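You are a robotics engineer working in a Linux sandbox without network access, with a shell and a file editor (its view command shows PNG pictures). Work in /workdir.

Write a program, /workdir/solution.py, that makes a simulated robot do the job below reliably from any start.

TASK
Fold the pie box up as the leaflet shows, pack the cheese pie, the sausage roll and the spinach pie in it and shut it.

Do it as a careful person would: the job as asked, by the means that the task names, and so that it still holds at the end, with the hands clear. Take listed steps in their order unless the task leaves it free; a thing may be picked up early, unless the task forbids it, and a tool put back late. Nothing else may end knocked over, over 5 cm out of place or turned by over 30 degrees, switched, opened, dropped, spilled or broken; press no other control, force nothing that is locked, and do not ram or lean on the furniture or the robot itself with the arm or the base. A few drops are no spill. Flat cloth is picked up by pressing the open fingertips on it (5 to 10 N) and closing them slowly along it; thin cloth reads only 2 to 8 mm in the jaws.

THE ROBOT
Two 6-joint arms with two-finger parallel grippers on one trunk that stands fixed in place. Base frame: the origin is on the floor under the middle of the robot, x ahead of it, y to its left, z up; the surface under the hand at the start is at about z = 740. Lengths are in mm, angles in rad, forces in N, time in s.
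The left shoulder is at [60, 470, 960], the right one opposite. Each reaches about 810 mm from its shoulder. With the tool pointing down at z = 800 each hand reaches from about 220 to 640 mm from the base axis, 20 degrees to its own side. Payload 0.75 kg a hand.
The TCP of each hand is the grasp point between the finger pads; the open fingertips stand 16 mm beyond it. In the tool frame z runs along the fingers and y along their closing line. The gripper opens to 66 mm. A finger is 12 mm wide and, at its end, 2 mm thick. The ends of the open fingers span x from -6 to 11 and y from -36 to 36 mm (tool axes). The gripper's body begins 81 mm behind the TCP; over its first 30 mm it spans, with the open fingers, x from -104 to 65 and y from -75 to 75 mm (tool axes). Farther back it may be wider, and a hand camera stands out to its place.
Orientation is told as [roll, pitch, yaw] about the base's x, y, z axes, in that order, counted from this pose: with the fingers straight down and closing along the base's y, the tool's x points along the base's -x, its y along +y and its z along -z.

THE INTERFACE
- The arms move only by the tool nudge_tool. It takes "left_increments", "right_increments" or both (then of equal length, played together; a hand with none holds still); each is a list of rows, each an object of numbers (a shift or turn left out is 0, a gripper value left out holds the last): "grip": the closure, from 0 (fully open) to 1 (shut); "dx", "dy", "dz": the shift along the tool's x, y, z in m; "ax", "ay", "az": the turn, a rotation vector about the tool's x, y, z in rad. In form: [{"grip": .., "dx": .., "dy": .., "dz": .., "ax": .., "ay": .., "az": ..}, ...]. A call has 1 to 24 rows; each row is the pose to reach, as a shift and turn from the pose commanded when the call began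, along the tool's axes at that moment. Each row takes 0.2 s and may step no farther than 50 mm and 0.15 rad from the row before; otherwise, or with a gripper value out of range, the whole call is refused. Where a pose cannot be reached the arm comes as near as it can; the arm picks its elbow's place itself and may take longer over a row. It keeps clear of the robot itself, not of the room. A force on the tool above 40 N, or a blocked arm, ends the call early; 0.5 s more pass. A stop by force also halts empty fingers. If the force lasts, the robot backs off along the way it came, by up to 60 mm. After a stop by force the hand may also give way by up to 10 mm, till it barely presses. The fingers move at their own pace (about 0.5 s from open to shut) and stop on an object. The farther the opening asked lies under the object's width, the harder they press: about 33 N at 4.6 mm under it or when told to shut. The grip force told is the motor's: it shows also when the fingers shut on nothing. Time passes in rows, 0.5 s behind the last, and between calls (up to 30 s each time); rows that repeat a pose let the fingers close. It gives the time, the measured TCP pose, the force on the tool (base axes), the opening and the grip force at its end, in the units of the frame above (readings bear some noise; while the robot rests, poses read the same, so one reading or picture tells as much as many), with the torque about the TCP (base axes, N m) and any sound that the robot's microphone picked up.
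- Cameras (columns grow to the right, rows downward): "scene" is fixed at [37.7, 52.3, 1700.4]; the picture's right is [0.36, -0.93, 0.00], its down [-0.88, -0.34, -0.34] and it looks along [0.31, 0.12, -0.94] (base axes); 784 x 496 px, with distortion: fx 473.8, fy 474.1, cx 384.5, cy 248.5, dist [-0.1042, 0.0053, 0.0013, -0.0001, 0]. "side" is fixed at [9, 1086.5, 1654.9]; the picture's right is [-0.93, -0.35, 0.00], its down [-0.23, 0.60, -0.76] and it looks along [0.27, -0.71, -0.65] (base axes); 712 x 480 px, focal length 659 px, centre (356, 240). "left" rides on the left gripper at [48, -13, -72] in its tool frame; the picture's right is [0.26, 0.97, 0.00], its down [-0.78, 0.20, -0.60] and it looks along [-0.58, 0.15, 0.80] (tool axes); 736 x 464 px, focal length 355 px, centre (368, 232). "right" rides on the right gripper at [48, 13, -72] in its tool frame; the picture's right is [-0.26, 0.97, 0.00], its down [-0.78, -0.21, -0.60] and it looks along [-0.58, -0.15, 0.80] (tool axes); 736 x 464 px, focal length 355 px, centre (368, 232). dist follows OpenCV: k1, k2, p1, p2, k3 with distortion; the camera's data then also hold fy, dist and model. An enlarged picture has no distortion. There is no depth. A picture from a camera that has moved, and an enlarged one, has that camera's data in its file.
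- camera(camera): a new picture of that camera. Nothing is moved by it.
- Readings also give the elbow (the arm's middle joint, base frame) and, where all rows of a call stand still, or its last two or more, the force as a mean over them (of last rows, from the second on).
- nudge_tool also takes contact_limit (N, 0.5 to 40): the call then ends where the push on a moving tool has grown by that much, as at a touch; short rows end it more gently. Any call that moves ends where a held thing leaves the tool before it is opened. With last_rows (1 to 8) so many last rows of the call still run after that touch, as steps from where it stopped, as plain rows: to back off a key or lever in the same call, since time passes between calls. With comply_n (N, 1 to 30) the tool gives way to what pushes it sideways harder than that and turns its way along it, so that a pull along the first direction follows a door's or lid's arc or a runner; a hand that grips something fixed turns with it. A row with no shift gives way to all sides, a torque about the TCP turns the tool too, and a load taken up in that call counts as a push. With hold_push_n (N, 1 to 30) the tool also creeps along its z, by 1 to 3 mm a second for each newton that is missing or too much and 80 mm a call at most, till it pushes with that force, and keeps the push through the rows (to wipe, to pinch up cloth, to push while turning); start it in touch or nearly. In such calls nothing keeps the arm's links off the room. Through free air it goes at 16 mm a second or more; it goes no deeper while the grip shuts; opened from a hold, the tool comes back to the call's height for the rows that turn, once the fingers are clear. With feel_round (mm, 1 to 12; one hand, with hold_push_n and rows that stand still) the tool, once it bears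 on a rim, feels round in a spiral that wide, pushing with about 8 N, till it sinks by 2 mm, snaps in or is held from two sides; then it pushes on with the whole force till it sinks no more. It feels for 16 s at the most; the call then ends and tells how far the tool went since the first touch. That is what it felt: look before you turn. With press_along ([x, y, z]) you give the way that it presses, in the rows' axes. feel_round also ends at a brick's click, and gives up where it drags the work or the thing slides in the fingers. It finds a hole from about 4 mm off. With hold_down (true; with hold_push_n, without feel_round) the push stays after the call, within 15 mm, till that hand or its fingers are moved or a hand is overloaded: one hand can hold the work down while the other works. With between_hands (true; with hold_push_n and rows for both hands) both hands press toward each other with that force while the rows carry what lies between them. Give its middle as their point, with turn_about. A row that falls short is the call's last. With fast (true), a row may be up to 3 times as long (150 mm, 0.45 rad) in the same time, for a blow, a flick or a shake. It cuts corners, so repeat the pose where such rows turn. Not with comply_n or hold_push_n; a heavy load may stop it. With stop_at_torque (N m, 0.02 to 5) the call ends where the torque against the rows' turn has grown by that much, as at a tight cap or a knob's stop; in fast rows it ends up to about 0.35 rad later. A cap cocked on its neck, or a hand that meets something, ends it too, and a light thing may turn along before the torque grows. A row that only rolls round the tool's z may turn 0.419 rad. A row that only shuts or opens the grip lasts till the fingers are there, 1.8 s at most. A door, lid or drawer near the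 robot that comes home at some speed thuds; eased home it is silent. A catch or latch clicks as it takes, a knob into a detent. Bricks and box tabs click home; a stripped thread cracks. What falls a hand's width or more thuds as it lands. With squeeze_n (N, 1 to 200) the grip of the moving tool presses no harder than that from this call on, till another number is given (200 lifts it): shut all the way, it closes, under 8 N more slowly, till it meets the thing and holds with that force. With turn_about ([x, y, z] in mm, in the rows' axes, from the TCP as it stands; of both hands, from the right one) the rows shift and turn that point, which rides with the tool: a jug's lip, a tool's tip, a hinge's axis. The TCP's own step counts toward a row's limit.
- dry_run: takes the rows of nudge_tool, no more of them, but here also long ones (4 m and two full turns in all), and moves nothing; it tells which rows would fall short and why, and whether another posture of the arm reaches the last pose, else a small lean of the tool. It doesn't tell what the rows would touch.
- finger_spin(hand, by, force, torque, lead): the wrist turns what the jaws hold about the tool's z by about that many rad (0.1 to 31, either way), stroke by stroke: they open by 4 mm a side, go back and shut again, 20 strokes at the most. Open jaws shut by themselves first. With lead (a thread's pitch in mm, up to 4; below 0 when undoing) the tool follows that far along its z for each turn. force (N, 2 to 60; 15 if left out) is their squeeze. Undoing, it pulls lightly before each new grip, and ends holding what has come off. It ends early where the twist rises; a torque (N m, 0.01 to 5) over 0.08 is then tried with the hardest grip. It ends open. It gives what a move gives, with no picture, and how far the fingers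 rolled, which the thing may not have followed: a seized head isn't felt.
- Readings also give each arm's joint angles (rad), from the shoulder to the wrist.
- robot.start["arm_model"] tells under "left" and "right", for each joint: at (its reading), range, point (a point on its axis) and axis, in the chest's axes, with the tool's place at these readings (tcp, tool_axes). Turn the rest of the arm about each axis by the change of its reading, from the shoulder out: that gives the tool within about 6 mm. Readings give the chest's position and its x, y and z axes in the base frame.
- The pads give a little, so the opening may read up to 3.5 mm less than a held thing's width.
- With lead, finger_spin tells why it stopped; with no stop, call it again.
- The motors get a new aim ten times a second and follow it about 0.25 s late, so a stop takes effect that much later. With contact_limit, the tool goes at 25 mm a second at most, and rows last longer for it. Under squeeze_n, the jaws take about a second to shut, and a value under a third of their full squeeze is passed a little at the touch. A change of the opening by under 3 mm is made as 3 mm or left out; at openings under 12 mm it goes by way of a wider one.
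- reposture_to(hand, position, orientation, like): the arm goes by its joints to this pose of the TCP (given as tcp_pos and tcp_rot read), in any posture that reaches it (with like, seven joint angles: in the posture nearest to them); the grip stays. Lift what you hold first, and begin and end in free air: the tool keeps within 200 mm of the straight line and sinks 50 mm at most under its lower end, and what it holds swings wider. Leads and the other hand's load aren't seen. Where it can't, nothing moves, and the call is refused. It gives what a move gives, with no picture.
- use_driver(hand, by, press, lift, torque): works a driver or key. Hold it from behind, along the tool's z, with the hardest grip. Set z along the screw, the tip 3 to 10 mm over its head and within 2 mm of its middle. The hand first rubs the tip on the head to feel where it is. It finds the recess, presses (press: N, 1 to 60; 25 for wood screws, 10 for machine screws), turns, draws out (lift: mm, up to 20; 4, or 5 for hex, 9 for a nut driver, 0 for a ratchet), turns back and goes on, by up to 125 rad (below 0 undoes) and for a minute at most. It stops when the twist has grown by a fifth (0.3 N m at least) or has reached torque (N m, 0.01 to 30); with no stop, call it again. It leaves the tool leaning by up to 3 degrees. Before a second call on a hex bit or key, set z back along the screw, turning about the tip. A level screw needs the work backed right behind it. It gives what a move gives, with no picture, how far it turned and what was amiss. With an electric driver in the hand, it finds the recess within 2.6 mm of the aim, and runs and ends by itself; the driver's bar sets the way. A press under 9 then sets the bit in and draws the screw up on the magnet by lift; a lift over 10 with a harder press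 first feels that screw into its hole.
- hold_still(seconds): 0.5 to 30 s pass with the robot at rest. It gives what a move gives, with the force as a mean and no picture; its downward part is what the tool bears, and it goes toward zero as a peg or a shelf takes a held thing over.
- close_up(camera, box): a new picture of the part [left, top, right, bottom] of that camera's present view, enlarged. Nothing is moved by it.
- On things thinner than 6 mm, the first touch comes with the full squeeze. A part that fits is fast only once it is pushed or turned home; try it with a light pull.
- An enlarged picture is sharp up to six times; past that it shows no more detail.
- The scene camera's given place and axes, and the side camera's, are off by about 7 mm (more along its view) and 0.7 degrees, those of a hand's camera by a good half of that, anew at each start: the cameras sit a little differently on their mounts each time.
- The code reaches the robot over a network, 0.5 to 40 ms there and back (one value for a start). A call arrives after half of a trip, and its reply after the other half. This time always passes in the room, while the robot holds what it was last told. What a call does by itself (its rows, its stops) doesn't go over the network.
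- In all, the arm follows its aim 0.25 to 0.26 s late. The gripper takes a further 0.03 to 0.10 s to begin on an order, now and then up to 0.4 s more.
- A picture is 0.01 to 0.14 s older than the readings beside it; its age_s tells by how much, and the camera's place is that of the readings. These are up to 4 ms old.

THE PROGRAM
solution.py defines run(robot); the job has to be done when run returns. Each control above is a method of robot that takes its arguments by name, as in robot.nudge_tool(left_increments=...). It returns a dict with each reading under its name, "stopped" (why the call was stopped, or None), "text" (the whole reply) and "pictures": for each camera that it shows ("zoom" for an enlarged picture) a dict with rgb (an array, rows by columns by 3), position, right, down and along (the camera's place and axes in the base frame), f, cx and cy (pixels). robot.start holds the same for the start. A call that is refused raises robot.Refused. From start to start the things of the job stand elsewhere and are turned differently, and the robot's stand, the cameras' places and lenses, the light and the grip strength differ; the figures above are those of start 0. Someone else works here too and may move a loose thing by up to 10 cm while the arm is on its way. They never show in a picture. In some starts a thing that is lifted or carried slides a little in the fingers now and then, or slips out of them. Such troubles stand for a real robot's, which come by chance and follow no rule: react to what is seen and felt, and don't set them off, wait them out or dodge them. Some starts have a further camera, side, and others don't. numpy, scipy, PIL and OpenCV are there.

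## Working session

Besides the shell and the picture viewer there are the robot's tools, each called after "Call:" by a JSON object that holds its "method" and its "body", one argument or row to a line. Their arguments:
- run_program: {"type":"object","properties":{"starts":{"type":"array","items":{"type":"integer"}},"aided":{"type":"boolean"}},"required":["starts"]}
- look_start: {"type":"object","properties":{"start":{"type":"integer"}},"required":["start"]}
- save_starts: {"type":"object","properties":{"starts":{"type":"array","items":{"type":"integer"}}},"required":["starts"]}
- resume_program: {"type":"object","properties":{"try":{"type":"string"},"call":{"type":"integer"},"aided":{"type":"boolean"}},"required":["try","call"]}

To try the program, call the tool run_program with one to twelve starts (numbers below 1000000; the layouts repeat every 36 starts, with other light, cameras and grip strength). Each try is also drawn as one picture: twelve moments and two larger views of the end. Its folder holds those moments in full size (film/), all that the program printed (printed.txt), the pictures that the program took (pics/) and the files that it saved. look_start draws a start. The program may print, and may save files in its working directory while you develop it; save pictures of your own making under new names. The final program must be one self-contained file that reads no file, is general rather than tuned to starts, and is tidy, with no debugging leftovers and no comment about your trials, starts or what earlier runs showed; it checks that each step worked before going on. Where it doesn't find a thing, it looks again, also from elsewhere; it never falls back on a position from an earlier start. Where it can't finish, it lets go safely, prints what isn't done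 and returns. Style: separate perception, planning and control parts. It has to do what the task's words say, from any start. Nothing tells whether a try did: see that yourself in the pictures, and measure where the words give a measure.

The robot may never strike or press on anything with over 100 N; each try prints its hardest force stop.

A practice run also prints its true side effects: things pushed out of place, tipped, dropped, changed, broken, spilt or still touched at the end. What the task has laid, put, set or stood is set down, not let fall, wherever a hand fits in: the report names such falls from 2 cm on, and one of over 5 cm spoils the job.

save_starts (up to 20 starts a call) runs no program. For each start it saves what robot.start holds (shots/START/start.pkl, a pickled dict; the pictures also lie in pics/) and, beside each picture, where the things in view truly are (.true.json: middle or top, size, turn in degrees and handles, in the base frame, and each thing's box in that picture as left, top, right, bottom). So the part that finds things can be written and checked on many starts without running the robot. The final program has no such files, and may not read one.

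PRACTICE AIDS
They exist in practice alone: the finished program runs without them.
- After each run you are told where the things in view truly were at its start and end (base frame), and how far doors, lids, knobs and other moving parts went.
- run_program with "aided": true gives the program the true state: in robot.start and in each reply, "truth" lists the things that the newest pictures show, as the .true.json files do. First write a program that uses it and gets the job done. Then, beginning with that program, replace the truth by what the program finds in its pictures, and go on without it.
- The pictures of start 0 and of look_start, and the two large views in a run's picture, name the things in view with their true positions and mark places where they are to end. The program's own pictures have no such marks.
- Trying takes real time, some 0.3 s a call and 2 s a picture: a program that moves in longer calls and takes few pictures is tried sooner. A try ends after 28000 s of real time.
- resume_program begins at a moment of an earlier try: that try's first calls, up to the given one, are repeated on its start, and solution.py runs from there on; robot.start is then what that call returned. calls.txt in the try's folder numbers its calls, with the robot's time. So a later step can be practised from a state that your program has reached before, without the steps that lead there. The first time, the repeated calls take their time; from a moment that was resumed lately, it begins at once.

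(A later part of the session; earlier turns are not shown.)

```bash
cd /workdir && ./st 71 'pack' | cut -c1-190 | head -150
```

```text
071_start16
== pack the cheese pie  #323 t563 cpu1 box(410,152,-72) FW=88 BW=89 LFE=90 LBE=90 LO=90 LT=89 LI=92 RFE=90 RBE=90 RO=90 RT=91 RI=90
 #324 pk w28 F[0 -1 1] in tool [-233 251 -71] z14 yaw-101 tilt0 [92 -0 32] FW~0 BW~0 LFE~0 LBE~0 LO~0 LT~0 LI~0 RFE~0 RBE~0 RO~0 RT~0 RI~0
 #324 r[92 -0 32] w28 F[1 -0 1] box(410,152,-72) 
 #325 pk w28 F[5 8 -1] in tool [-234 251 -1] z14 yaw-101 tilt0 [93 -28 96] FW~0 BW~0 LFE~0 LBE~0 LO~0 LT~0 LI~0 RFE~0 RBE~0 RO~0 RT~0 RI~0
 #326 pk w28 F[5 1 1] in tool [28 200 260] z14 yaw-101 tilt0 [519 -187 268] FW~0 BW~0 LFE~0 LBE~0 LO~0 LT~0 LI~0 RFE~0 RBE~0 RO~0 RT~0 RI~0
 #326 r[519 -187 268] w28 F[1 5 1] box(410,152,-72) FW=89 
 #327 pk w28 F[4 1 2] in tool [54 192 280] z14 yaw-101 tilt0 [547 -267 273] FW~0 BW~0 LFE~0 LBE~0 LO~0 LT~0 LI~0 RFE~0 RBE~0 RO~0 RT~0 RI~0
 #332 l[-87 1 43] w6 F[-1 -1 3] box(411,152,-72) 
 #333 l[-91 0 44] w6 F[-3 5 3] box(351,86,-7) RT=90 
  look #339 v1 ag0.99/336 0.2s d[-3 -2 1] r[-1 0 -0] TK+4
 #341 pk w66 F[0 1 1] in tool [-23 1 79] z14 yaw-101 tilt0 [-37 -346 82] FW~0 BW~0 LFE~0 LBE~0 LO~0 LT~0 LI~0 RFE~0 RBE~0 RO~0 RT~0 RI~0
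  spot #342 ch [-5 -1] +2
 #343 pk w66 F[1 1 1] in tool [-7 -3 31] z14 yaw-101 tilt0 [-37 -347 31] FW~0 BW~0 LFE~0 LBE~0 LO~0 LT~0 LI~0 RFE~0 RBE~0 RO~0 RT~0 RI~0
 #344 pk w66 F[1 1 2] in tool [-1 -5 12] z14 yaw-101 tilt0 [-37 -348 11] FW~0 BW~0 LFE~0 LBE~0 LO~0 LT~0 LI~0 RFE~0 RBE~0 RO~0 RT~0 RI~0
 #345 pk w66 F[0 0 1] in tool [-1 -5 12] z14 yaw-101 tilt0 [-37 -347 10] FW~0 BW~0 LFE~0 LBE~0 LO~0 LT~0 LI~0 RFE~0 RBE~0 RO~0 RT~0 RI~0
 #346 pk w48 F[1 0 2] in tool [-1 -3 11] z14 yaw-101 tilt0 [-37 -348 10] FW~0 BW~0 LFE~0 LBE~0 LO~0 LT~0 LI~0 RFE~0 RBE~0 RO~0 RT~0 RI~0
 #347 pk w44 F[-1 -1 -3] in tool [-1 -2 16] z100 yaw-99 tilt5 [-38 -347 100] FW~0 BW~0 LFE~0 LBE~0 LO~0 LT~0 LI~0 RFE~0 RBE~0 RO~0 RT~0 RI~0
 #348 pk w44 F[-4 -7 -1] in tool [5 1 18] z137 yaw96 tilt3 [-17 -35 138] FW~0 BW~0 LFE~0 LBE~0 LO~0 LT~0 LI~0 RFE~0 RBE~0 RO~0 RT~0 RI~0
 #349 pk w44 F[-3 -8 -1] in tool [4 -0 20] z97 yaw83 tilt8 [-26 6 100] ch[-26 9 97]/-90/8 FW~0 BW~0 LFE~0 LBE~0 LO~0 LT~0 LI~0 RFE~0 RBE~0 RO~0 RT~0 RI~0
  look #351 v2 ag0.90/331 0.4s d[-3 -2 1] r[-1 0 -0] TK+4
 #352 pk w44 F[1 1 1] in tool [5 -0 18] z62 yaw83 tilt13 [-30 8 63] ch[-31 11 62]/-90/13 FW~0 BW~0 LFE~0 LBE~0 LO~0 LT~0 LI~0 RFE~0 RBE~0 RO~0 RT~0 RI~0
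 #353 pk w44 F[-5 -8 1] in tool [4 1 19] z26 yaw82 tilt16 [-42 11 28] ch[-41 14 26]/89/16 FW~0 BW~0 LFE~0 LBE~0 LO~0 LT~0 LI~0 RFE~0 RBE~0 RO~0 RT~0 RI~0
 #354 pk w44 F[-4 -9 3] in tool [4 -0 19] z18 yaw83 tilt16 [-49 21 20] ch[-50 24 18]/-90/16 FW~0 BW~0 LFE~0 LBE~0 LO~0 LT~0 LI~0 RFE~0 RBE~0 RO~0 RT~0 RI~0
 #355 pk w58 F[-5 -8 2] in tool [2 -3 24] z12 yaw80 tilt0 [-43 22 19] ch[-48 25 12]/89/0 FW~0 BW~0 LFE~0 LBE~0 LO~0 LT~0 LI~0 RFE~0 RBE~0 RO~0 RT~0 RI~0
 #355 r[-43 22 19] w58 F[-3 -9 2] box(343,84,-9) 
 #356 pk w58 F[-4 -7 2] in tool [1 -3 25] z12 yaw80 tilt0 [-43 23 19] ch[-48 25 12]/89/0 FW~0 BW~0 LFE~0 LBE~0 LO~0 LT~0 LI~0 RFE~0 RBE~0 RO~0 RT~0 RI~0
 #356 r[-43 23 19] w58 F[-3 -8 2] box(343,84,-9) LI=91 
 #357 pk w58 F[3 6 -2] in tool [-14 -17 107] z12 yaw80 tilt0 [-18 8 100] ch[-48 25 12]/89/0 FW~0 BW~0 LFE~0 LBE~0 LO~0 LT~0 LI~0 RFE~0 RBE~0 RO~0 RT~0 RI~0
 #358 pk w66 F[3 4 -2] in tool [-9 -51 155] z12 yaw80 tilt0 [6 -59 121] ch[-48 25 12]/89/0 FW~0 BW~0 LFE~0 LBE~0 LO~0 LT~0 LI~0 RFE~0 RBE~0 RO~0 RT~0 RI~0
  spot #361 ch [4 -3] -1
  packed -72.2 -16.8 ch[-48 25 12]/89/0
== pack the sausage roll  #361 t618 cpu5 box(343,84,-9) FW=89 BW=89 ch[-48 25 12]/89/0
 #362 pk w66 F[4 0 1] in tool [-32 179 278] z15 yaw-101 tilt0 [66 -531 273] ch[-48 25 12]/89/0 FW~0 BW~0
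 #362 r[66 -531 273] w66 F[3 1 1] box(343,84,-9) 
 #364 pk w66 F[-2 -3 0] in tool [2 1 83] z15 yaw-101 tilt0 [73 -331 81] ch[-48 25 12]/89/0 FW~0 BW~0
  spot #365 sa [-6 -2] +1
 #366 pk w66 F[1 0 2] in tool [11 -4 34] z15 yaw-101 tilt0 [70 -332 31] ch[-48 25 12]/89/0 FW~0 BW~0
 #367 pk w66 F[1 0 2] in tool [15 -6 13] z15 yaw-101 tilt0 [70 -332 10] ch[-48 25 12]/89/0 FW~0 BW~0
 #368 pk w66 F[1 1 2] in tool [15 -6 13] z15 yaw-101 tilt0 [70 -332 10] ch[-48 25 12]/89/0 FW~0 BW~0
 #369 pk w27 F[0 -1 3] in tool [14 -4 12] z15 yaw-101 tilt0 [69 -333 8] ch[-48 25 12]/89/0 FW~0 BW~0
 #370 pk w27 F[-1 -1 -3] in tool [14 -3 13] z105 yaw-100 tilt3 [68 -332 99] ch[-48 25 12]/89/0 FW~0 BW~0
 #371 pk w27 F[-4 -7 -1] in tool [21 1 15] z104 yaw94 tilt1 [15 -36 100] ch[-48 25 12]/89/0 sa[12 -18 104]/-77/1 FW~0 BW~0
 #372 pk w27 F[-5 -8 -2] in tool [20 0 15] z104 yaw80 tilt5 [1 -16 99] ch[-48 25 12]/89/0 sa[2 1 104]/89/5 FW~0 BW~0
 #375 pk w27 F[-5 -8 0] in tool [20 1 15] z56 yaw81 tilt9 [-2 -18 51] ch[-48 25 12]/89/0 sa[0 -1 56]/-90/9 FW~0 BW~0
 #376 pk w27 F[-5 -7 1] in tool [19 1 17] z27 yaw80 tilt11 [2 -16 24] ch[-48 25 12]/89/0 sa[4 1 27]/89/11 FW~0 BW~0
 #377 pk w27 F[-5 -8 2] in tool [20 1 16] z18 yaw81 tilt11 [2 -15 14] ch[-48 25 12]/89/0 sa[4 2 18]/-90/11 FW~0 BW~0
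 #378 pk w36 F[-2 -3 1] in tool [18 1 21] z13 yaw81 tilt0 [4 -15 15] ch[-48 25 12]/89/0 sa[5 2 13]/-90/0 FW~0 BW~0
 #379 pk w36 F[-1 -2 2] in tool [18 1 21] z13 yaw82 tilt0 [4 -15 15] ch[-48 25 12]/89/0 sa[5 2 13]/-89/0 FW~0 BW~0
 #380 pk w36 F[1 0 -2] in tool [-3 12 105] z13 yaw81 tilt0 [3 -14 101] ch[-48 25 12]/89/0 sa[5 2 13]/-90/0 FW~0 BW~0
 #380 r[3 -14 101] w36 F[1 1 -2] box(343,83,-9) 
 #381 pk w66 F[3 5 -2] in tool [-26 9 138] z13 yaw81 tilt0 [-4 -61 121] ch[-48 25 12]/89/0 sa[5 2 13]/-90/0 FW~0 BW~0
  spot #384 ch [4 -3] +0 sa [1 2] -1
  packed -71.4 22.4 ch[-48 25 12]/89/0 sa[5 2 13]/-90/0
== pack the spinach pie  #384 t651 cpu6 box(343,83,-9) FW=89 BW=89 ch[-48 25 12]/89/0 sa[5 2 13]/-90/0
 #385 pk w66 F[3 0 2] in tool [-118 166 278] z14 yaw-101 tilt0 [66 -530 273] ch[-48 25 12]/89/0 sa[5 2 13]/-90/0 FW~0 BW~0
 #387 pk w66 F[-4 -2 1] in tool [-26 -7 77] z14 yaw-101 tilt0 [156 -348 81] ch[-48 25 12]/89/0 sa[5 2 13]/-90/0 FW~0 BW~0
  spot #388 sp [-3 -1] +0
 #389 pk w66 F[2 -1 2] in tool [-6 -3 30] z14 yaw-101 tilt0 [159 -346 30] ch[-48 25 12]/89/0 sa[5 2 13]/-90/0 FW~0 BW~0
 #390 pk w66 F[1 -0 1] in tool [-1 -1 11] z14 yaw-101 tilt0 [158 -346 10] ch[-48 25 12]/89/0 sa[5 2 13]/-90/0 FW~0 BW~0
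 #391 pk w66 F[0 0 2] in tool [-1 -1 11] z14 yaw-101 tilt0 [158 -346 10] ch[-48 25 12]/89/0 sa[5 2 13]/-90/0 FW~0 BW~0
 #392 pk w47 F[-2 0 2] in tool [-1 1 9] z14 yaw-101 tilt0 [157 -347 9] ch[-48 25 12]/89/0 sa[5 2 13]/-90/0 FW~0 BW~0
 #393 pk w47 F[0 0 -3] in tool [-1 1 9] z106 yaw-101 tilt0 [158 -346 100] ch[-48 25 12]/89/0 sa[5 2 13]/-90/0 FW~0 BW~0
 #394 pk w47 F[-4 -8 -1] in tool [5 -0 12] z104 yaw144 tilt5 [24 4 99] ch[-48 25 12]/89/0 sa[5 2 13]/-90/0 sp[23 6 104]/-27/5 FW~0 BW~0
 #397 pk w47 F[0 1 1] in tool [5 -0 12] z65 yaw144 tilt10 [32 5 60] ch[-48 25 12]/89/0 sa[5 2 13]/-90/0 sp[30 7 65]/-27/10 FW~0 BW~0
 #398 pk w47 F[-3 -8 4] in tool [5 0 11] z38 yaw143 tilt14 [46 14 33] ch[-48 25 12]/89/0 sa[7 6 12]/-90/0 sp[44 15 38]/-28/14 FW~0 BW~0
 #399 pk w47 F[-3 -6 7] in tool [5 -1 13] z35 yaw144 tilt14 [51 23 31] ch[-49 24 12]/-90/0 sa[11 15 14]/-89/11 sp[49 24 35]/-28/14 FW~0 BW~0
 #399 r[51 23 31] w47 F[-2 -6 7] box(346,87,-8) 
 #400 pk w57 F[3 5 2] in tool [5 0 28] z12 yaw144 tilt0 [51 18 22] ch[-50 25 12]/-90/0 sa[-6 13 12]/-90/1 sp[54 25 12]/-28/0 FW~0 BW~0
 #400 r[51 18 22] w57 F[2 6 2] box(348,86,-8) 
 #401 pk w57 F[2 4 1] in tool [4 -0 29] z12 yaw144 tilt0 [51 18 23] ch[-50 25 12]/-90/0 sa[-6 13 12]/-90/1 sp[54 25 12]/-28/0 FW~0 BW~0
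 #402 pk w57 F[-0 1 -2] in tool [-9 21 110] z12 yaw144 tilt0 [19 2 99] ch[-51 25 12]/89/0 sa[-7 10 13]/89/0 sp[54 25 12]/-28/0 FW~0 BW~0
 #403 pk w66 F[3 4 -2] in tool [-3 59 158] z12 yaw144 tilt0 [-7 -67 119] ch[-51 25 12]/89/0 sa[-7 10 13]/89/0 sp[54 25 12]/-28/0 FW~0 BW~0
  look #405 v2 ag0.98/431 0.3s d[-2 -1 1] r[-1 0 -0] LID-5
  spot #406 ch [5 -3] -0 sa [0 2] +2 sp [1 -2] +0
 #407 pk w46 F[-5 -7 1] in tool [22 116 49] z12 yaw144 tilt0 [-37 -4 88] ch[-51 25 12]/89/0 sa[-7 10 13]/89/0 sp[54 25 12]/-28/0 FW~0 BW~0
 #410 pk w46 F[1 2 2] in tool [37 108 3] z12 yaw144 tilt0 [-53 -2 41] ch[-51 25 12]/89/0 sa[-7 10 13]/89/0 sp[54 25 12]/-28/0 FW~0 BW~0
 #411 pk w46 F[6 5 3] in tool [41 105 -1] z12 yaw144 tilt0 [-54 -2 35] ch[-51 25 11]/89/0 sa[-7 10 13]/89/0 sp[54 25 12]/-28/0 FW~0 BW~0
 #412 pk w44 F[-1 -10 20] in tool [37 105 -6] z12 yaw142 tilt0 [-54 -3 31] ch[-51 25 9]/89/0 sa[-8 11 13]/89/2 sp[54 24 12]/-28/0 FW~0 BW~0
 #412 r[-54 -3 31] w44 F[0 -10 20] box(347,94,-10) 
 #413 pk w44 F[-7 -12 21] in tool [36 104 -7] z12 yaw142 tilt0 [-53 -3 31] ch[-52 26 8]/-90/0 sa[-8 11 12]/89/1 sp[54 25 12]/-28/0 FW~0 BW~0
 #413 r[-53 -3 31] w44 F[-5 -13 21] box(348,96,-10) 
 #414 pk w45 F[3 6 8] in tool [37 104 -5] z12 yaw142 tilt0 [-54 -3 30] ch[-52 26 8]/-90/0 sa[-8 11 12]/89/2 sp[54 25 12]/-28/0 FW~0 BW~0
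 #415 pk w46 F[-0 1 -3] in tool [42 111 0] z12 yaw141 tilt0 [-55 -12 39] ch[-52 23 10]/-89/0 sa[-9 4 13]/-89/0 sp[54 25 12]/-28/0 FW~0 BW~0
 #415 r[-55 -12 39] w46 F[-1 1 -3] box(347,93,-11) 
 #416 pk w46 F[-0 -1 -2] in tool [24 122 47] z12 yaw141 tilt0 [-41 -12 89] ch[-52 23 10]/-89/0 sa[-9 4 13]/-89/0 sp[54 25 12]/-28/0 FW~0 BW~0
 #417 pk w46 F[4 8 -1] in tool [-20 -20 90] z12 yaw141 tilt0 [37 17 90] ch[-52 23 10]/-89/0 sa[-9 4 13]/-89/0 sp[54 25 12]/-28/0 FW~0 BW~0
 #420 pk w46 F[-4 -8 2] in tool [-4 -5 43] z12 yaw141 tilt0 [47 21 39] ch[-52 23 10]/-89/0 sa[-9 4 13]/-89/0 sp[54 25 12]/-28/0 FW~0 BW~0
 #421 pk w46 F[-5 -9 4] in tool [-4 -9 37] z11 yaw141 tilt0 [57 24 34] ch[-52 23 10]/-89/0 sa[-8 5 13]/-89/0 sp[59 27 11]/-28/0 FW~0 BW~0
 #422 pk w45 F[-7 -8 16] in tool [-7 -7 31] z9 yaw133 tilt1 [57 33 28] ch[-52 22 10]/-89/0 sa[-9 3 13]/-89/0 sp[58 31 9]/-36/1 FW~0 BW~0
 #422 r[57 33 28] w45 F[-5 -9 16] box(349,95,-11) 
!! pack the spinach pie: the right hand cannot reach [389.  99. 753.] postures<perform<inspect_packing<inspect_packing<pack
 #423 pk w46 F[0 -0 -1] in tool [-8 -8 33] z9 yaw133 tilt0 [57 34 30] ch[-52 23 10]/-89/0 sa[-8 5 13]/-89/0 sp[59 32 9]/-36/0 FW~0 BW~0
 #424 pk w46 F[3 8 -2] in tool [-6 -7 82] z10 yaw133 tilt0 [39 13 70] ch[-52 23 10]/-89/0 sa[-8 5 13]/-89/0 sp[59 32 10]/-36/0 FW~0 BW~0
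 #425 pk w46 F[4 1 4] in tool [-4 557 466] z10 yaw133 tilt0 [102 -540 440] ch[-52 23 10]/-89/0 sa[-8 5 13]/-89/0 sp[59 32 10]/-36/0 FW~0 BW~0
 #426 pk w46 F[4 -0 1] in tool [-66 566 291] z10 yaw133 tilt0 [81 -542 276] ch[-52 23 10]/-89/0 sa[-8 5 13]/-89/0 sp[59 32 10]/-36/0 FW~0 BW~0
```

```bash
cd /workdir && cat src/h_moves.py
```

```text
class Stroke:
    """A path for one hand in the frame of the box. make turns a key into a tool pose and an opening of the jaws.

    The first leg holds only the start; each further leg leads on to the next key in short steps.
    """

    def __init__(self, hand, make, keys, over=False, stride=10.0):
        self.hand, self.over = hand, over
        keys = np.array(keys, float).reshape(len(keys), -1)
        self.legs = [[make(*keys[0])]]
        for a, b in zip(keys, keys[1:]):
            (start, was), (end, width) = make(*a), make(*b)
            shift, angle = start.gap(end)
            count = 1 + int(max(shift / stride, angle / 0.09, abs(width - was) / 12))
            self.legs.append([make(*(a + (b - a) * (i + 1) / count)) for i in range(count)])
        self.keys = [leg[-1] for leg in self.legs]
        self.start, self.end = self.keys[0][0], self.keys[-1][0]


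def fingertip(y):
    return TIP + vec(0, y, 0)


def own_frames(angles):
    return Box(Pose(), angles).frames()


def beside(side, finger=-1, frame=Pose()):
    """Makes poses from keys (u, v, z, lean, tilt, heading, opening) told for the right side; mirrored for the left.

    The point is that of one fingertip, or with finger 0 the middle between them.
    """
    s = SIDES[side]

    def make(u, v, z, lean, tilt, heading, width):
        if s < 0:
            lean, heading = 180 - lean, 180 - heading
        tip = fingertip(finger * s * width / 2)
        return frame @ tool_pose(vec(s * u, v, z), lean, tilt, lean - 90 - heading, tip), width

    return make


def pinching(hand, grasp, back, width):
    """Brings the open jaws along their own line to a grasp."""
    return Stroke(hand, lambda distance: (grasp @ Pose((0, 0, -distance)), width), [back, 0], stride=15)


def across_card(u, v, pointing, up):
    """A grasp of the flat blank by its faces, the fingers pointing to that azimuth and the tool's y up or down."""
    z, y = vec(np.cos(rad(pointing)), np.sin(rad(pointing)), 0), up * UP
    R = np.stack([np.cross(y, z), y, z], 1)
    return Pose(vec(u, v, 1) - R @ TIP, R)


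WALLS = {"back": 1, "front": -1}
EAR_LENGTH = 54.5


def pinning(wall):
    """Sets the right hand's shut fingers on a wall's right ear."""
    def make(z):
        return tool_pose(vec(122, WALLS[wall] * 88, z), 0, 32, 0 if wall == "back" else 180), 0

    return Stroke("right", make, [30, 3], stride=14)


def prying(wall):
    """Sets a fingertip of the left hand on the table just off the end of a wall's left ear."""
    def make(z):
        return tool_pose(vec(-153, WALLS[wall] * 85, z), 180, 7, 0, fingertip(OPEN / 2)), OPEN

    return Stroke("left", make, [25, 1], stride=12)


def by_the_ear(wall, angle, ear_angle):
    """The tool that holds a wall's left ear."""
    ear = "left %s ear" % wall
    grasp = across_card(-114, 87, -27, -1) if wall == "back" else across_card(-116, -94, 23, 1)
    return own_frames({wall: angle, ear: ear_angle})[ear] @ grasp + 2 * UP


def room_under(wall, angles):
    """How much lower than on the flat blank a finger can pass under a wall's ear."""
    return np.clip(20 * np.sin(rad(angles[wall])), 0, 14)


def ear_is_up(wall, angles):
    return EAR_LENGTH * np.sin(rad(angles["left %s ear" % wall])) + room_under(wall, angles) > 14


def wall_raising(wall, angles):
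    """Slips a finger under a wall's left ear, shuts the jaws at the fourth key and rolls the wall upright."""
    s, now = WALLS[wall], angles[wall]
    R = by_the_ear(wall, 0, 45 - 0.38 * now).R
    frame = own_frames({wall: now})[wall] @ Pose(-room_under(wall, angles) * UP)

    def make(share, u, z, angle, ear_angle, width):
        under = frame @ Pose(vec(u, s * (87 - 0.4 * (u + 117)), z) - R @ fingertip(s * 22), R)
        return under.toward(by_the_ear(wall, angle, ear_angle), share), width

    first = now + 2, 42 - 0.38 * now
    keys = [(0, u, z, *first, 44) for u, z in ((-165, 30), (-160, 7), (-118, 7))]
    keys += [(1, -118, 7, *pair, 0) for pair in (first, (45 + now / 2, 25 - now / 4), (90, 0))]
    return Stroke("left", make, keys, over=True)


def wall_creasing(wall):
    """Rolls the held wall far past upright, so that it stands once it springs back."""
    top = (160, -31) if wall == "back" else (146, -27)
    return Stroke("left", lambda *angles: (by_the_ear(wall, *angles), 0), [(90, 0), (135, -22), top, (106, -3)], over=True)


def front_grip(angle=90, lean=23):
    return pinching("left", own_frames({"front": angle})["front"] @ across_card(-35, -100.5, 90 - lean, -1), 45, 40)


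def side_grip(side, lean=24, height=32):
    return pinching(side, beside(side)(88.3, 4, height, -90, lean, -90, 0)[0], 75, 26)


PIVOTS = {"right": vec(-140, 0, 0), "left": vec(91, 0, 0)}


def tipped(side, angle):
    """The box with that side lifted by the angle; a side wall that still lies flat stays on the table."""
    R = turn((0, -SIDES[side] * rad(angle), 0))
    return Pose(PIVOTS[side] - R @ PIVOTS[side], R)


def back_ear_folding(side, angles):
    """One finger sweeps the back ear in, below the lid's wing. The back wall gives way unless it is locked already."""
    s, ear = SIDES[side], side + " back ear"
    first, last = ((-22, 52, -100, 30), (-28, 50, -100, 30)) if s > 0 else ((-10, 50, -90, 30), (-10, 55, -110, 30))

    def behind(angle, out, up, gap, back=angles["back"]):
        return tuple(own_frames({"back": back, ear: angle})[ear]((s * (88.5 + out), 58.5 + up, 1 - gap)) * (s, 1, 1))

    farthest = behind(157, 43, 25, 3, 66) if s > 0 else behind(150, 42, 32, 3)
    keys = [behind(0, 85, 60, 26) + first, behind(0, 42, 35, 24) + first, behind(0, 42, 34, 3) + first,
            behind(35, 42, 33, 3) + first, behind(70, 42, 32, 3) + first, behind(110, 42, 31, 3) + last,
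            farthest + last, (80, 8, 62) + last, (125, -15, 85, -15 if s > 0 else 0, 46, -95, 0)]
    return Stroke(side, beside(side), keys)


def front_ear_folding(side):
    keys = [(140, -82, 85, 0, 42), (130, -80, 28, 0, 42), (126, -38, 28, 0, 42), (103, -19, 28, 0, 44),
            (75, -18, 28, 5, 46), (54, -35, 30, 15, 48), (78, -18, 50, 5, 42), (130, -25, 80, 0, 42)]
    return Stroke(side, beside(side), [key + (-95, 0) if side == "right" else key[:3] + (12, 38, -90, 0) for key in keys])


def side_raising(side):
    """The open jaws go round the side wall's end like a fork, and the lower finger lifts it upright."""
    leans = (10, 8, 0, -12, -22) if side == "right" else (0, 0, -5, -10, -15)

    def under(radius, angle):
        c, s = np.cos(rad(angle)), np.sin(rad(angle))
        return 90.7 + radius * c + 2 * s, -25 if side == "right" else -25 - angle / 6, radius * s - 1

    keys = [(250, -25, -18, leans[0], 62), (185, -25, -24, leans[0], 62), under(85, 5) + (leans[1], 60),
            under(66, 30) + (leans[2], 54), under(56, 60) + (leans[3], 46), under(54, 89) + (leans[4], 40)]
    keys += [under(*polar) + (leans[3], 46) for polar in ((56, 60), (80, 40), (150, 38), (170, 45))]
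    return Stroke(side, beside(side), [key + (90, OPEN) for key in keys])


def back_squaring(angles):
    """Takes the folded right back ear from above and draws the back wall upright by it."""
    ear = "right back ear"
    grasp = own_frames({"back": 90, ear: 90})[ear].inverse() @ beside("right")(88.5, 20, 32, -90, 31, -90, 0)[0]

    def make(back, angle, ear_angle, width):
        return own_frames({"back": angle, ear: ear_angle})[ear] @ grasp @ Pose((0, 0, -back)), width

    now = angles["back"], angles[ear]
    return Stroke("left", make, [(50, *now, 30), (0, *now, 30), (0, *now, 0), (0, 93, 89, 0)], stride=6)


def side_rolling(side, angles):
    """One finger pushes the side wall upright, rolls its inner half over the ears and ends with the jaws round it.

    A wall that has been rolled before is curled, or stands doubled already, and is met accordingly.
    """
    if side == "right":
        turns = (0, 29, -106), (-10, 32, -97), (-30, 33, -90), (-50, 30, -90), (-70, 26, -90), (-82, 23, -90)
    else:
        turns = (-15, 17, -109), (-22, 19, -101), (-40, 20, -92), (-60, 18, -90), (-80, 16, -90), (-90, 15, -90)
    slope = rad(np.clip(angles[side + " outer"], 38, 50))
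    end, height = 90.7 + 133 * np.cos(slope), 133 * np.sin(slope)
    inward = [(42, -8, 70, 3, 56), (50, -2, 42, 4, 45), (60, 0, 22, 5, 34)]
    if angles[side + " top"] < 30:
        keys = [(end + 19, -18, height - 24, 0, 50), (160, -18, height / 2 + 27, 0, 50), (125, -18, 84, 0, 50),
                (92, -15, 95, 1, 55), (52, -12, 96, 2, 56)] + inward
    elif angles[side + " outer"] < 75:
        keys = [(135, -15, 95, 0, 40), (112, -15, 64, 0, 45), (85, -14, 69, 1, 52), (58, -12, 71, 2, 56)] + inward
    else:
        keys = [(68, 2, 90, 5, 36)]
    return Stroke(side, beside(side), [(u, v, z, *turns[i], width) for u, v, z, i, width in keys + [(68, 2, 13, 5, 26)]])


def side_locking(side, height):
    return beside(side)(87, 4, height, -90, 23 if side == "right" else 15, -90, 0)[0]


class Berth:
    """Where the fingertips bring a pastry in the box, how the tool leans to the front and sideways there,
    and how far ahead of its middle the pastry is held."""

    def __init__(self, u, v, z, lean, sideways, ahead=0):
        self.u, self.v, self.z, self.lean, self.sideways, self.ahead = u, v, z, lean, sideways, ahead
        self.pose = Pose((u, v + ahead, 2), turn((0, 0, np.pi / 2)))


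BERTHS = {"cheese pie": Berth(-47.5, 23, 19, 22, 16), "sausage roll": Berth(7, -13, 14, 14, 12, 17),
          "spinach pie": Berth(54.5, 26, 19, 22, -18)}
ON_TOP = Berth(0, 0, 40, 14, 0)
BETWEEN_WINGS = 76.0


def leaning(point, lean, sideways, tip=TIP):
    R = turn((0, rad(sideways), 0)) @ tool_pose(vec(0, 0, 0), -90, lean, -90).R
    return Pose(point - R @ tip, R)


def picking(hand, name, height):
    """Comes down on a pastry, in a frame at its middle whose x lies along the closing line."""
    berth = BERTHS[name]

    def make(z):
        return leaning(vec(0, -berth.ahead, height + z), berth.lean - 3, 0.3 * berth.sideways), OPEN

    return Stroke(hand, make, [70, 20, 0], stride=12)


def placing(hand, name, berth):
    """Lowers a pastry to its berth. The last key lets go of it, and the lower finger hardly moves as it does."""
    def make(out, back, above, sideways, loose):
        point = vec(berth.u * out + 2.5 * loose * np.sign(berth.sideways), berth.v + back * min(0, 8 - berth.v), berth.z + above)
        return leaning(point, berth.lean, berth.sideways * sideways), PASTRIES[name].width + 3 * loose

    keys = [(0.5, 1, 100 - berth.z, 0.5, 0), (0.6, 1, 41, 0.8, 0), (0.85, 0.5, 10, 1, 0), (1, 0, 0, 1, 0), (1, 0, 0, 1, 1)]
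    return Stroke(hand, make, keys, stride=12)


def nudging(hand, side, v):
    """One finger goes down the inside of a side wall and pushes what lies there out of the way of the lid's wing."""
    s = SIDES[side]
    below = np.sign(leaning(vec(0, 0, 0), 22, 0).R[0, 1]) * s

    def make(u, z):
        return leaning(vec(s * u, np.clip(v, -12, 24), z), 22, -28 * s, fingertip(below * 23)), 46

    return Stroke(hand, make, [(60, 100), (72, 50), (84, 40), (84, 11), (BETWEEN_WINGS - 3, 11), (78, 14), (72, 50), (60, 100)])


def upright_lid(angles):
    """The frame in which the lid stands as it would on an upright back wall."""
    return own_frames(angles)["lid"] @ own_frames({"back": 90})["lid"].inverse()


def lid_grip(angles):
    return pinching("right", beside("right", frame=upright_lid(angles))(66, 58.5, 103, 0, 66, 180, 0)[0], 85, 40)


def wing_folding(side, angles):
    """One finger sweeps the wing round to the front while the other stays behind the lid.

    A light touch follows, in case the wing has sprung back too far.
    """
    path = [(85, -22, 65, 56), (44, -14, 54, 56), (34, 25, 54, 56), (10, 42, 54, 58), (-15, 41, 54, 56),
            (-32, 30, 54, 40), (-37, 20, 54, 23), (-15, 40, 54, 56), (10, 38, 54, 56), (-9, 36, 54, 56),
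            (3, 36, 54, 56), (60, 42, 70, 58)]
    keys = [(83 + out, 58.5 - ahead, 65 + up, 0, 62, 180, width) for out, ahead, up, width in path]
    return Stroke(side, beside(side, 1, upright_lid(angles)), keys)


def tuck_folding(angles):
    """Folds the tuck flap only so far that it stays springy enough to hold the lid shut."""
    path = [(-22, 75, 56), (-14, 38, 56), (20, 40, 56), (42, 18, 58), (45, -5, 58), (40, -22, 52), (45, -5, 58),
            (48, 20, 60), (45, 65, 60)]
    keys = [(30, 58.5 - ahead, 179 + up, 0, 15, 0, width) for ahead, up, width in path]
    return Stroke("left", beside("left", -1, upright_lid(angles)), keys)


def tuck_grip(hand, angles):
    grasp = across_card(-25, 272.5, -90, -1) if hand == "left" else across_card(25, 272.5, -110, 1)
    return pinching(hand, own_frames(angles)["tuck"] @ grasp, 60, 40)


def shutting(angles):
    """The jaws straddle the lid's edge, one finger on the lid and one on the tuck flap, and steer the flap inside."""
    hinge, upright = own_frames(angles)["lid"]((-10, 122.7, 1)), beside("left")(0, 0, 0, 0, 0, 180, 0)[0].R

    def along(angle):
        return vec(0, -np.sin(rad(angle)), np.cos(rad(angle)))

    def on_lid(lid):
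        return hinge + 78.8 * along(lid) + along(lid - 90)

    def on_tuck(lid, tuck):
        return hinge + 113.8 * along(lid) + 29 * along(lid + tuck) + along(lid + tuck - 90)

    def make(u, v, z, pitch, width):
        R = turn((rad(pitch), 0, 0)) @ upright
        return Pose(vec(u, v, z) - R @ TIP, R), width

    def key(point, pitch, width, finger):
        return (*make(*point, pitch, width)[0](fingertip(finger * width / 2)), pitch, width)

    def on_both(lid, tuck):
        span = on_lid(lid) - on_tuck(lid, tuck)
        return key(on_lid(lid), deg(np.arctan2(span[2], span[1])), norm(span), -1)

    now = angles["lid"]
    last = (71, 14, 52), (76, 5, 62), (84, -4, 62), (93, -8, 62)
    if now > 60:
        keys = [key(on_lid(min(now, 80)) + 30 * UP, 0, 62, -1)]
    else:
        first = on_tuck(now, angles["tuck"])
        keys = [key(point, -5, 60, 1) for point in (first + 30 * UP, first)]
        keys += [key(on_tuck(lid, tuck), -5, 60, 1) for lid, tuck in ((10, 78), (25, 85)) if lid > now]
        keys += [key(on_tuck(max(42, now), 92), -5, 56, 1)]
        keys += [on_both(max(lid, now), tuck) for lid, tuck in ((42, 92), (48, 105), (55, 113), (62, 113), (70, 111))]
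    keys += [key(on_lid(lid), pitch, width, -1) for lid, pitch, width in last if lid > min(now, 80)]
    return Stroke("left", make, keys, stride=6)
```

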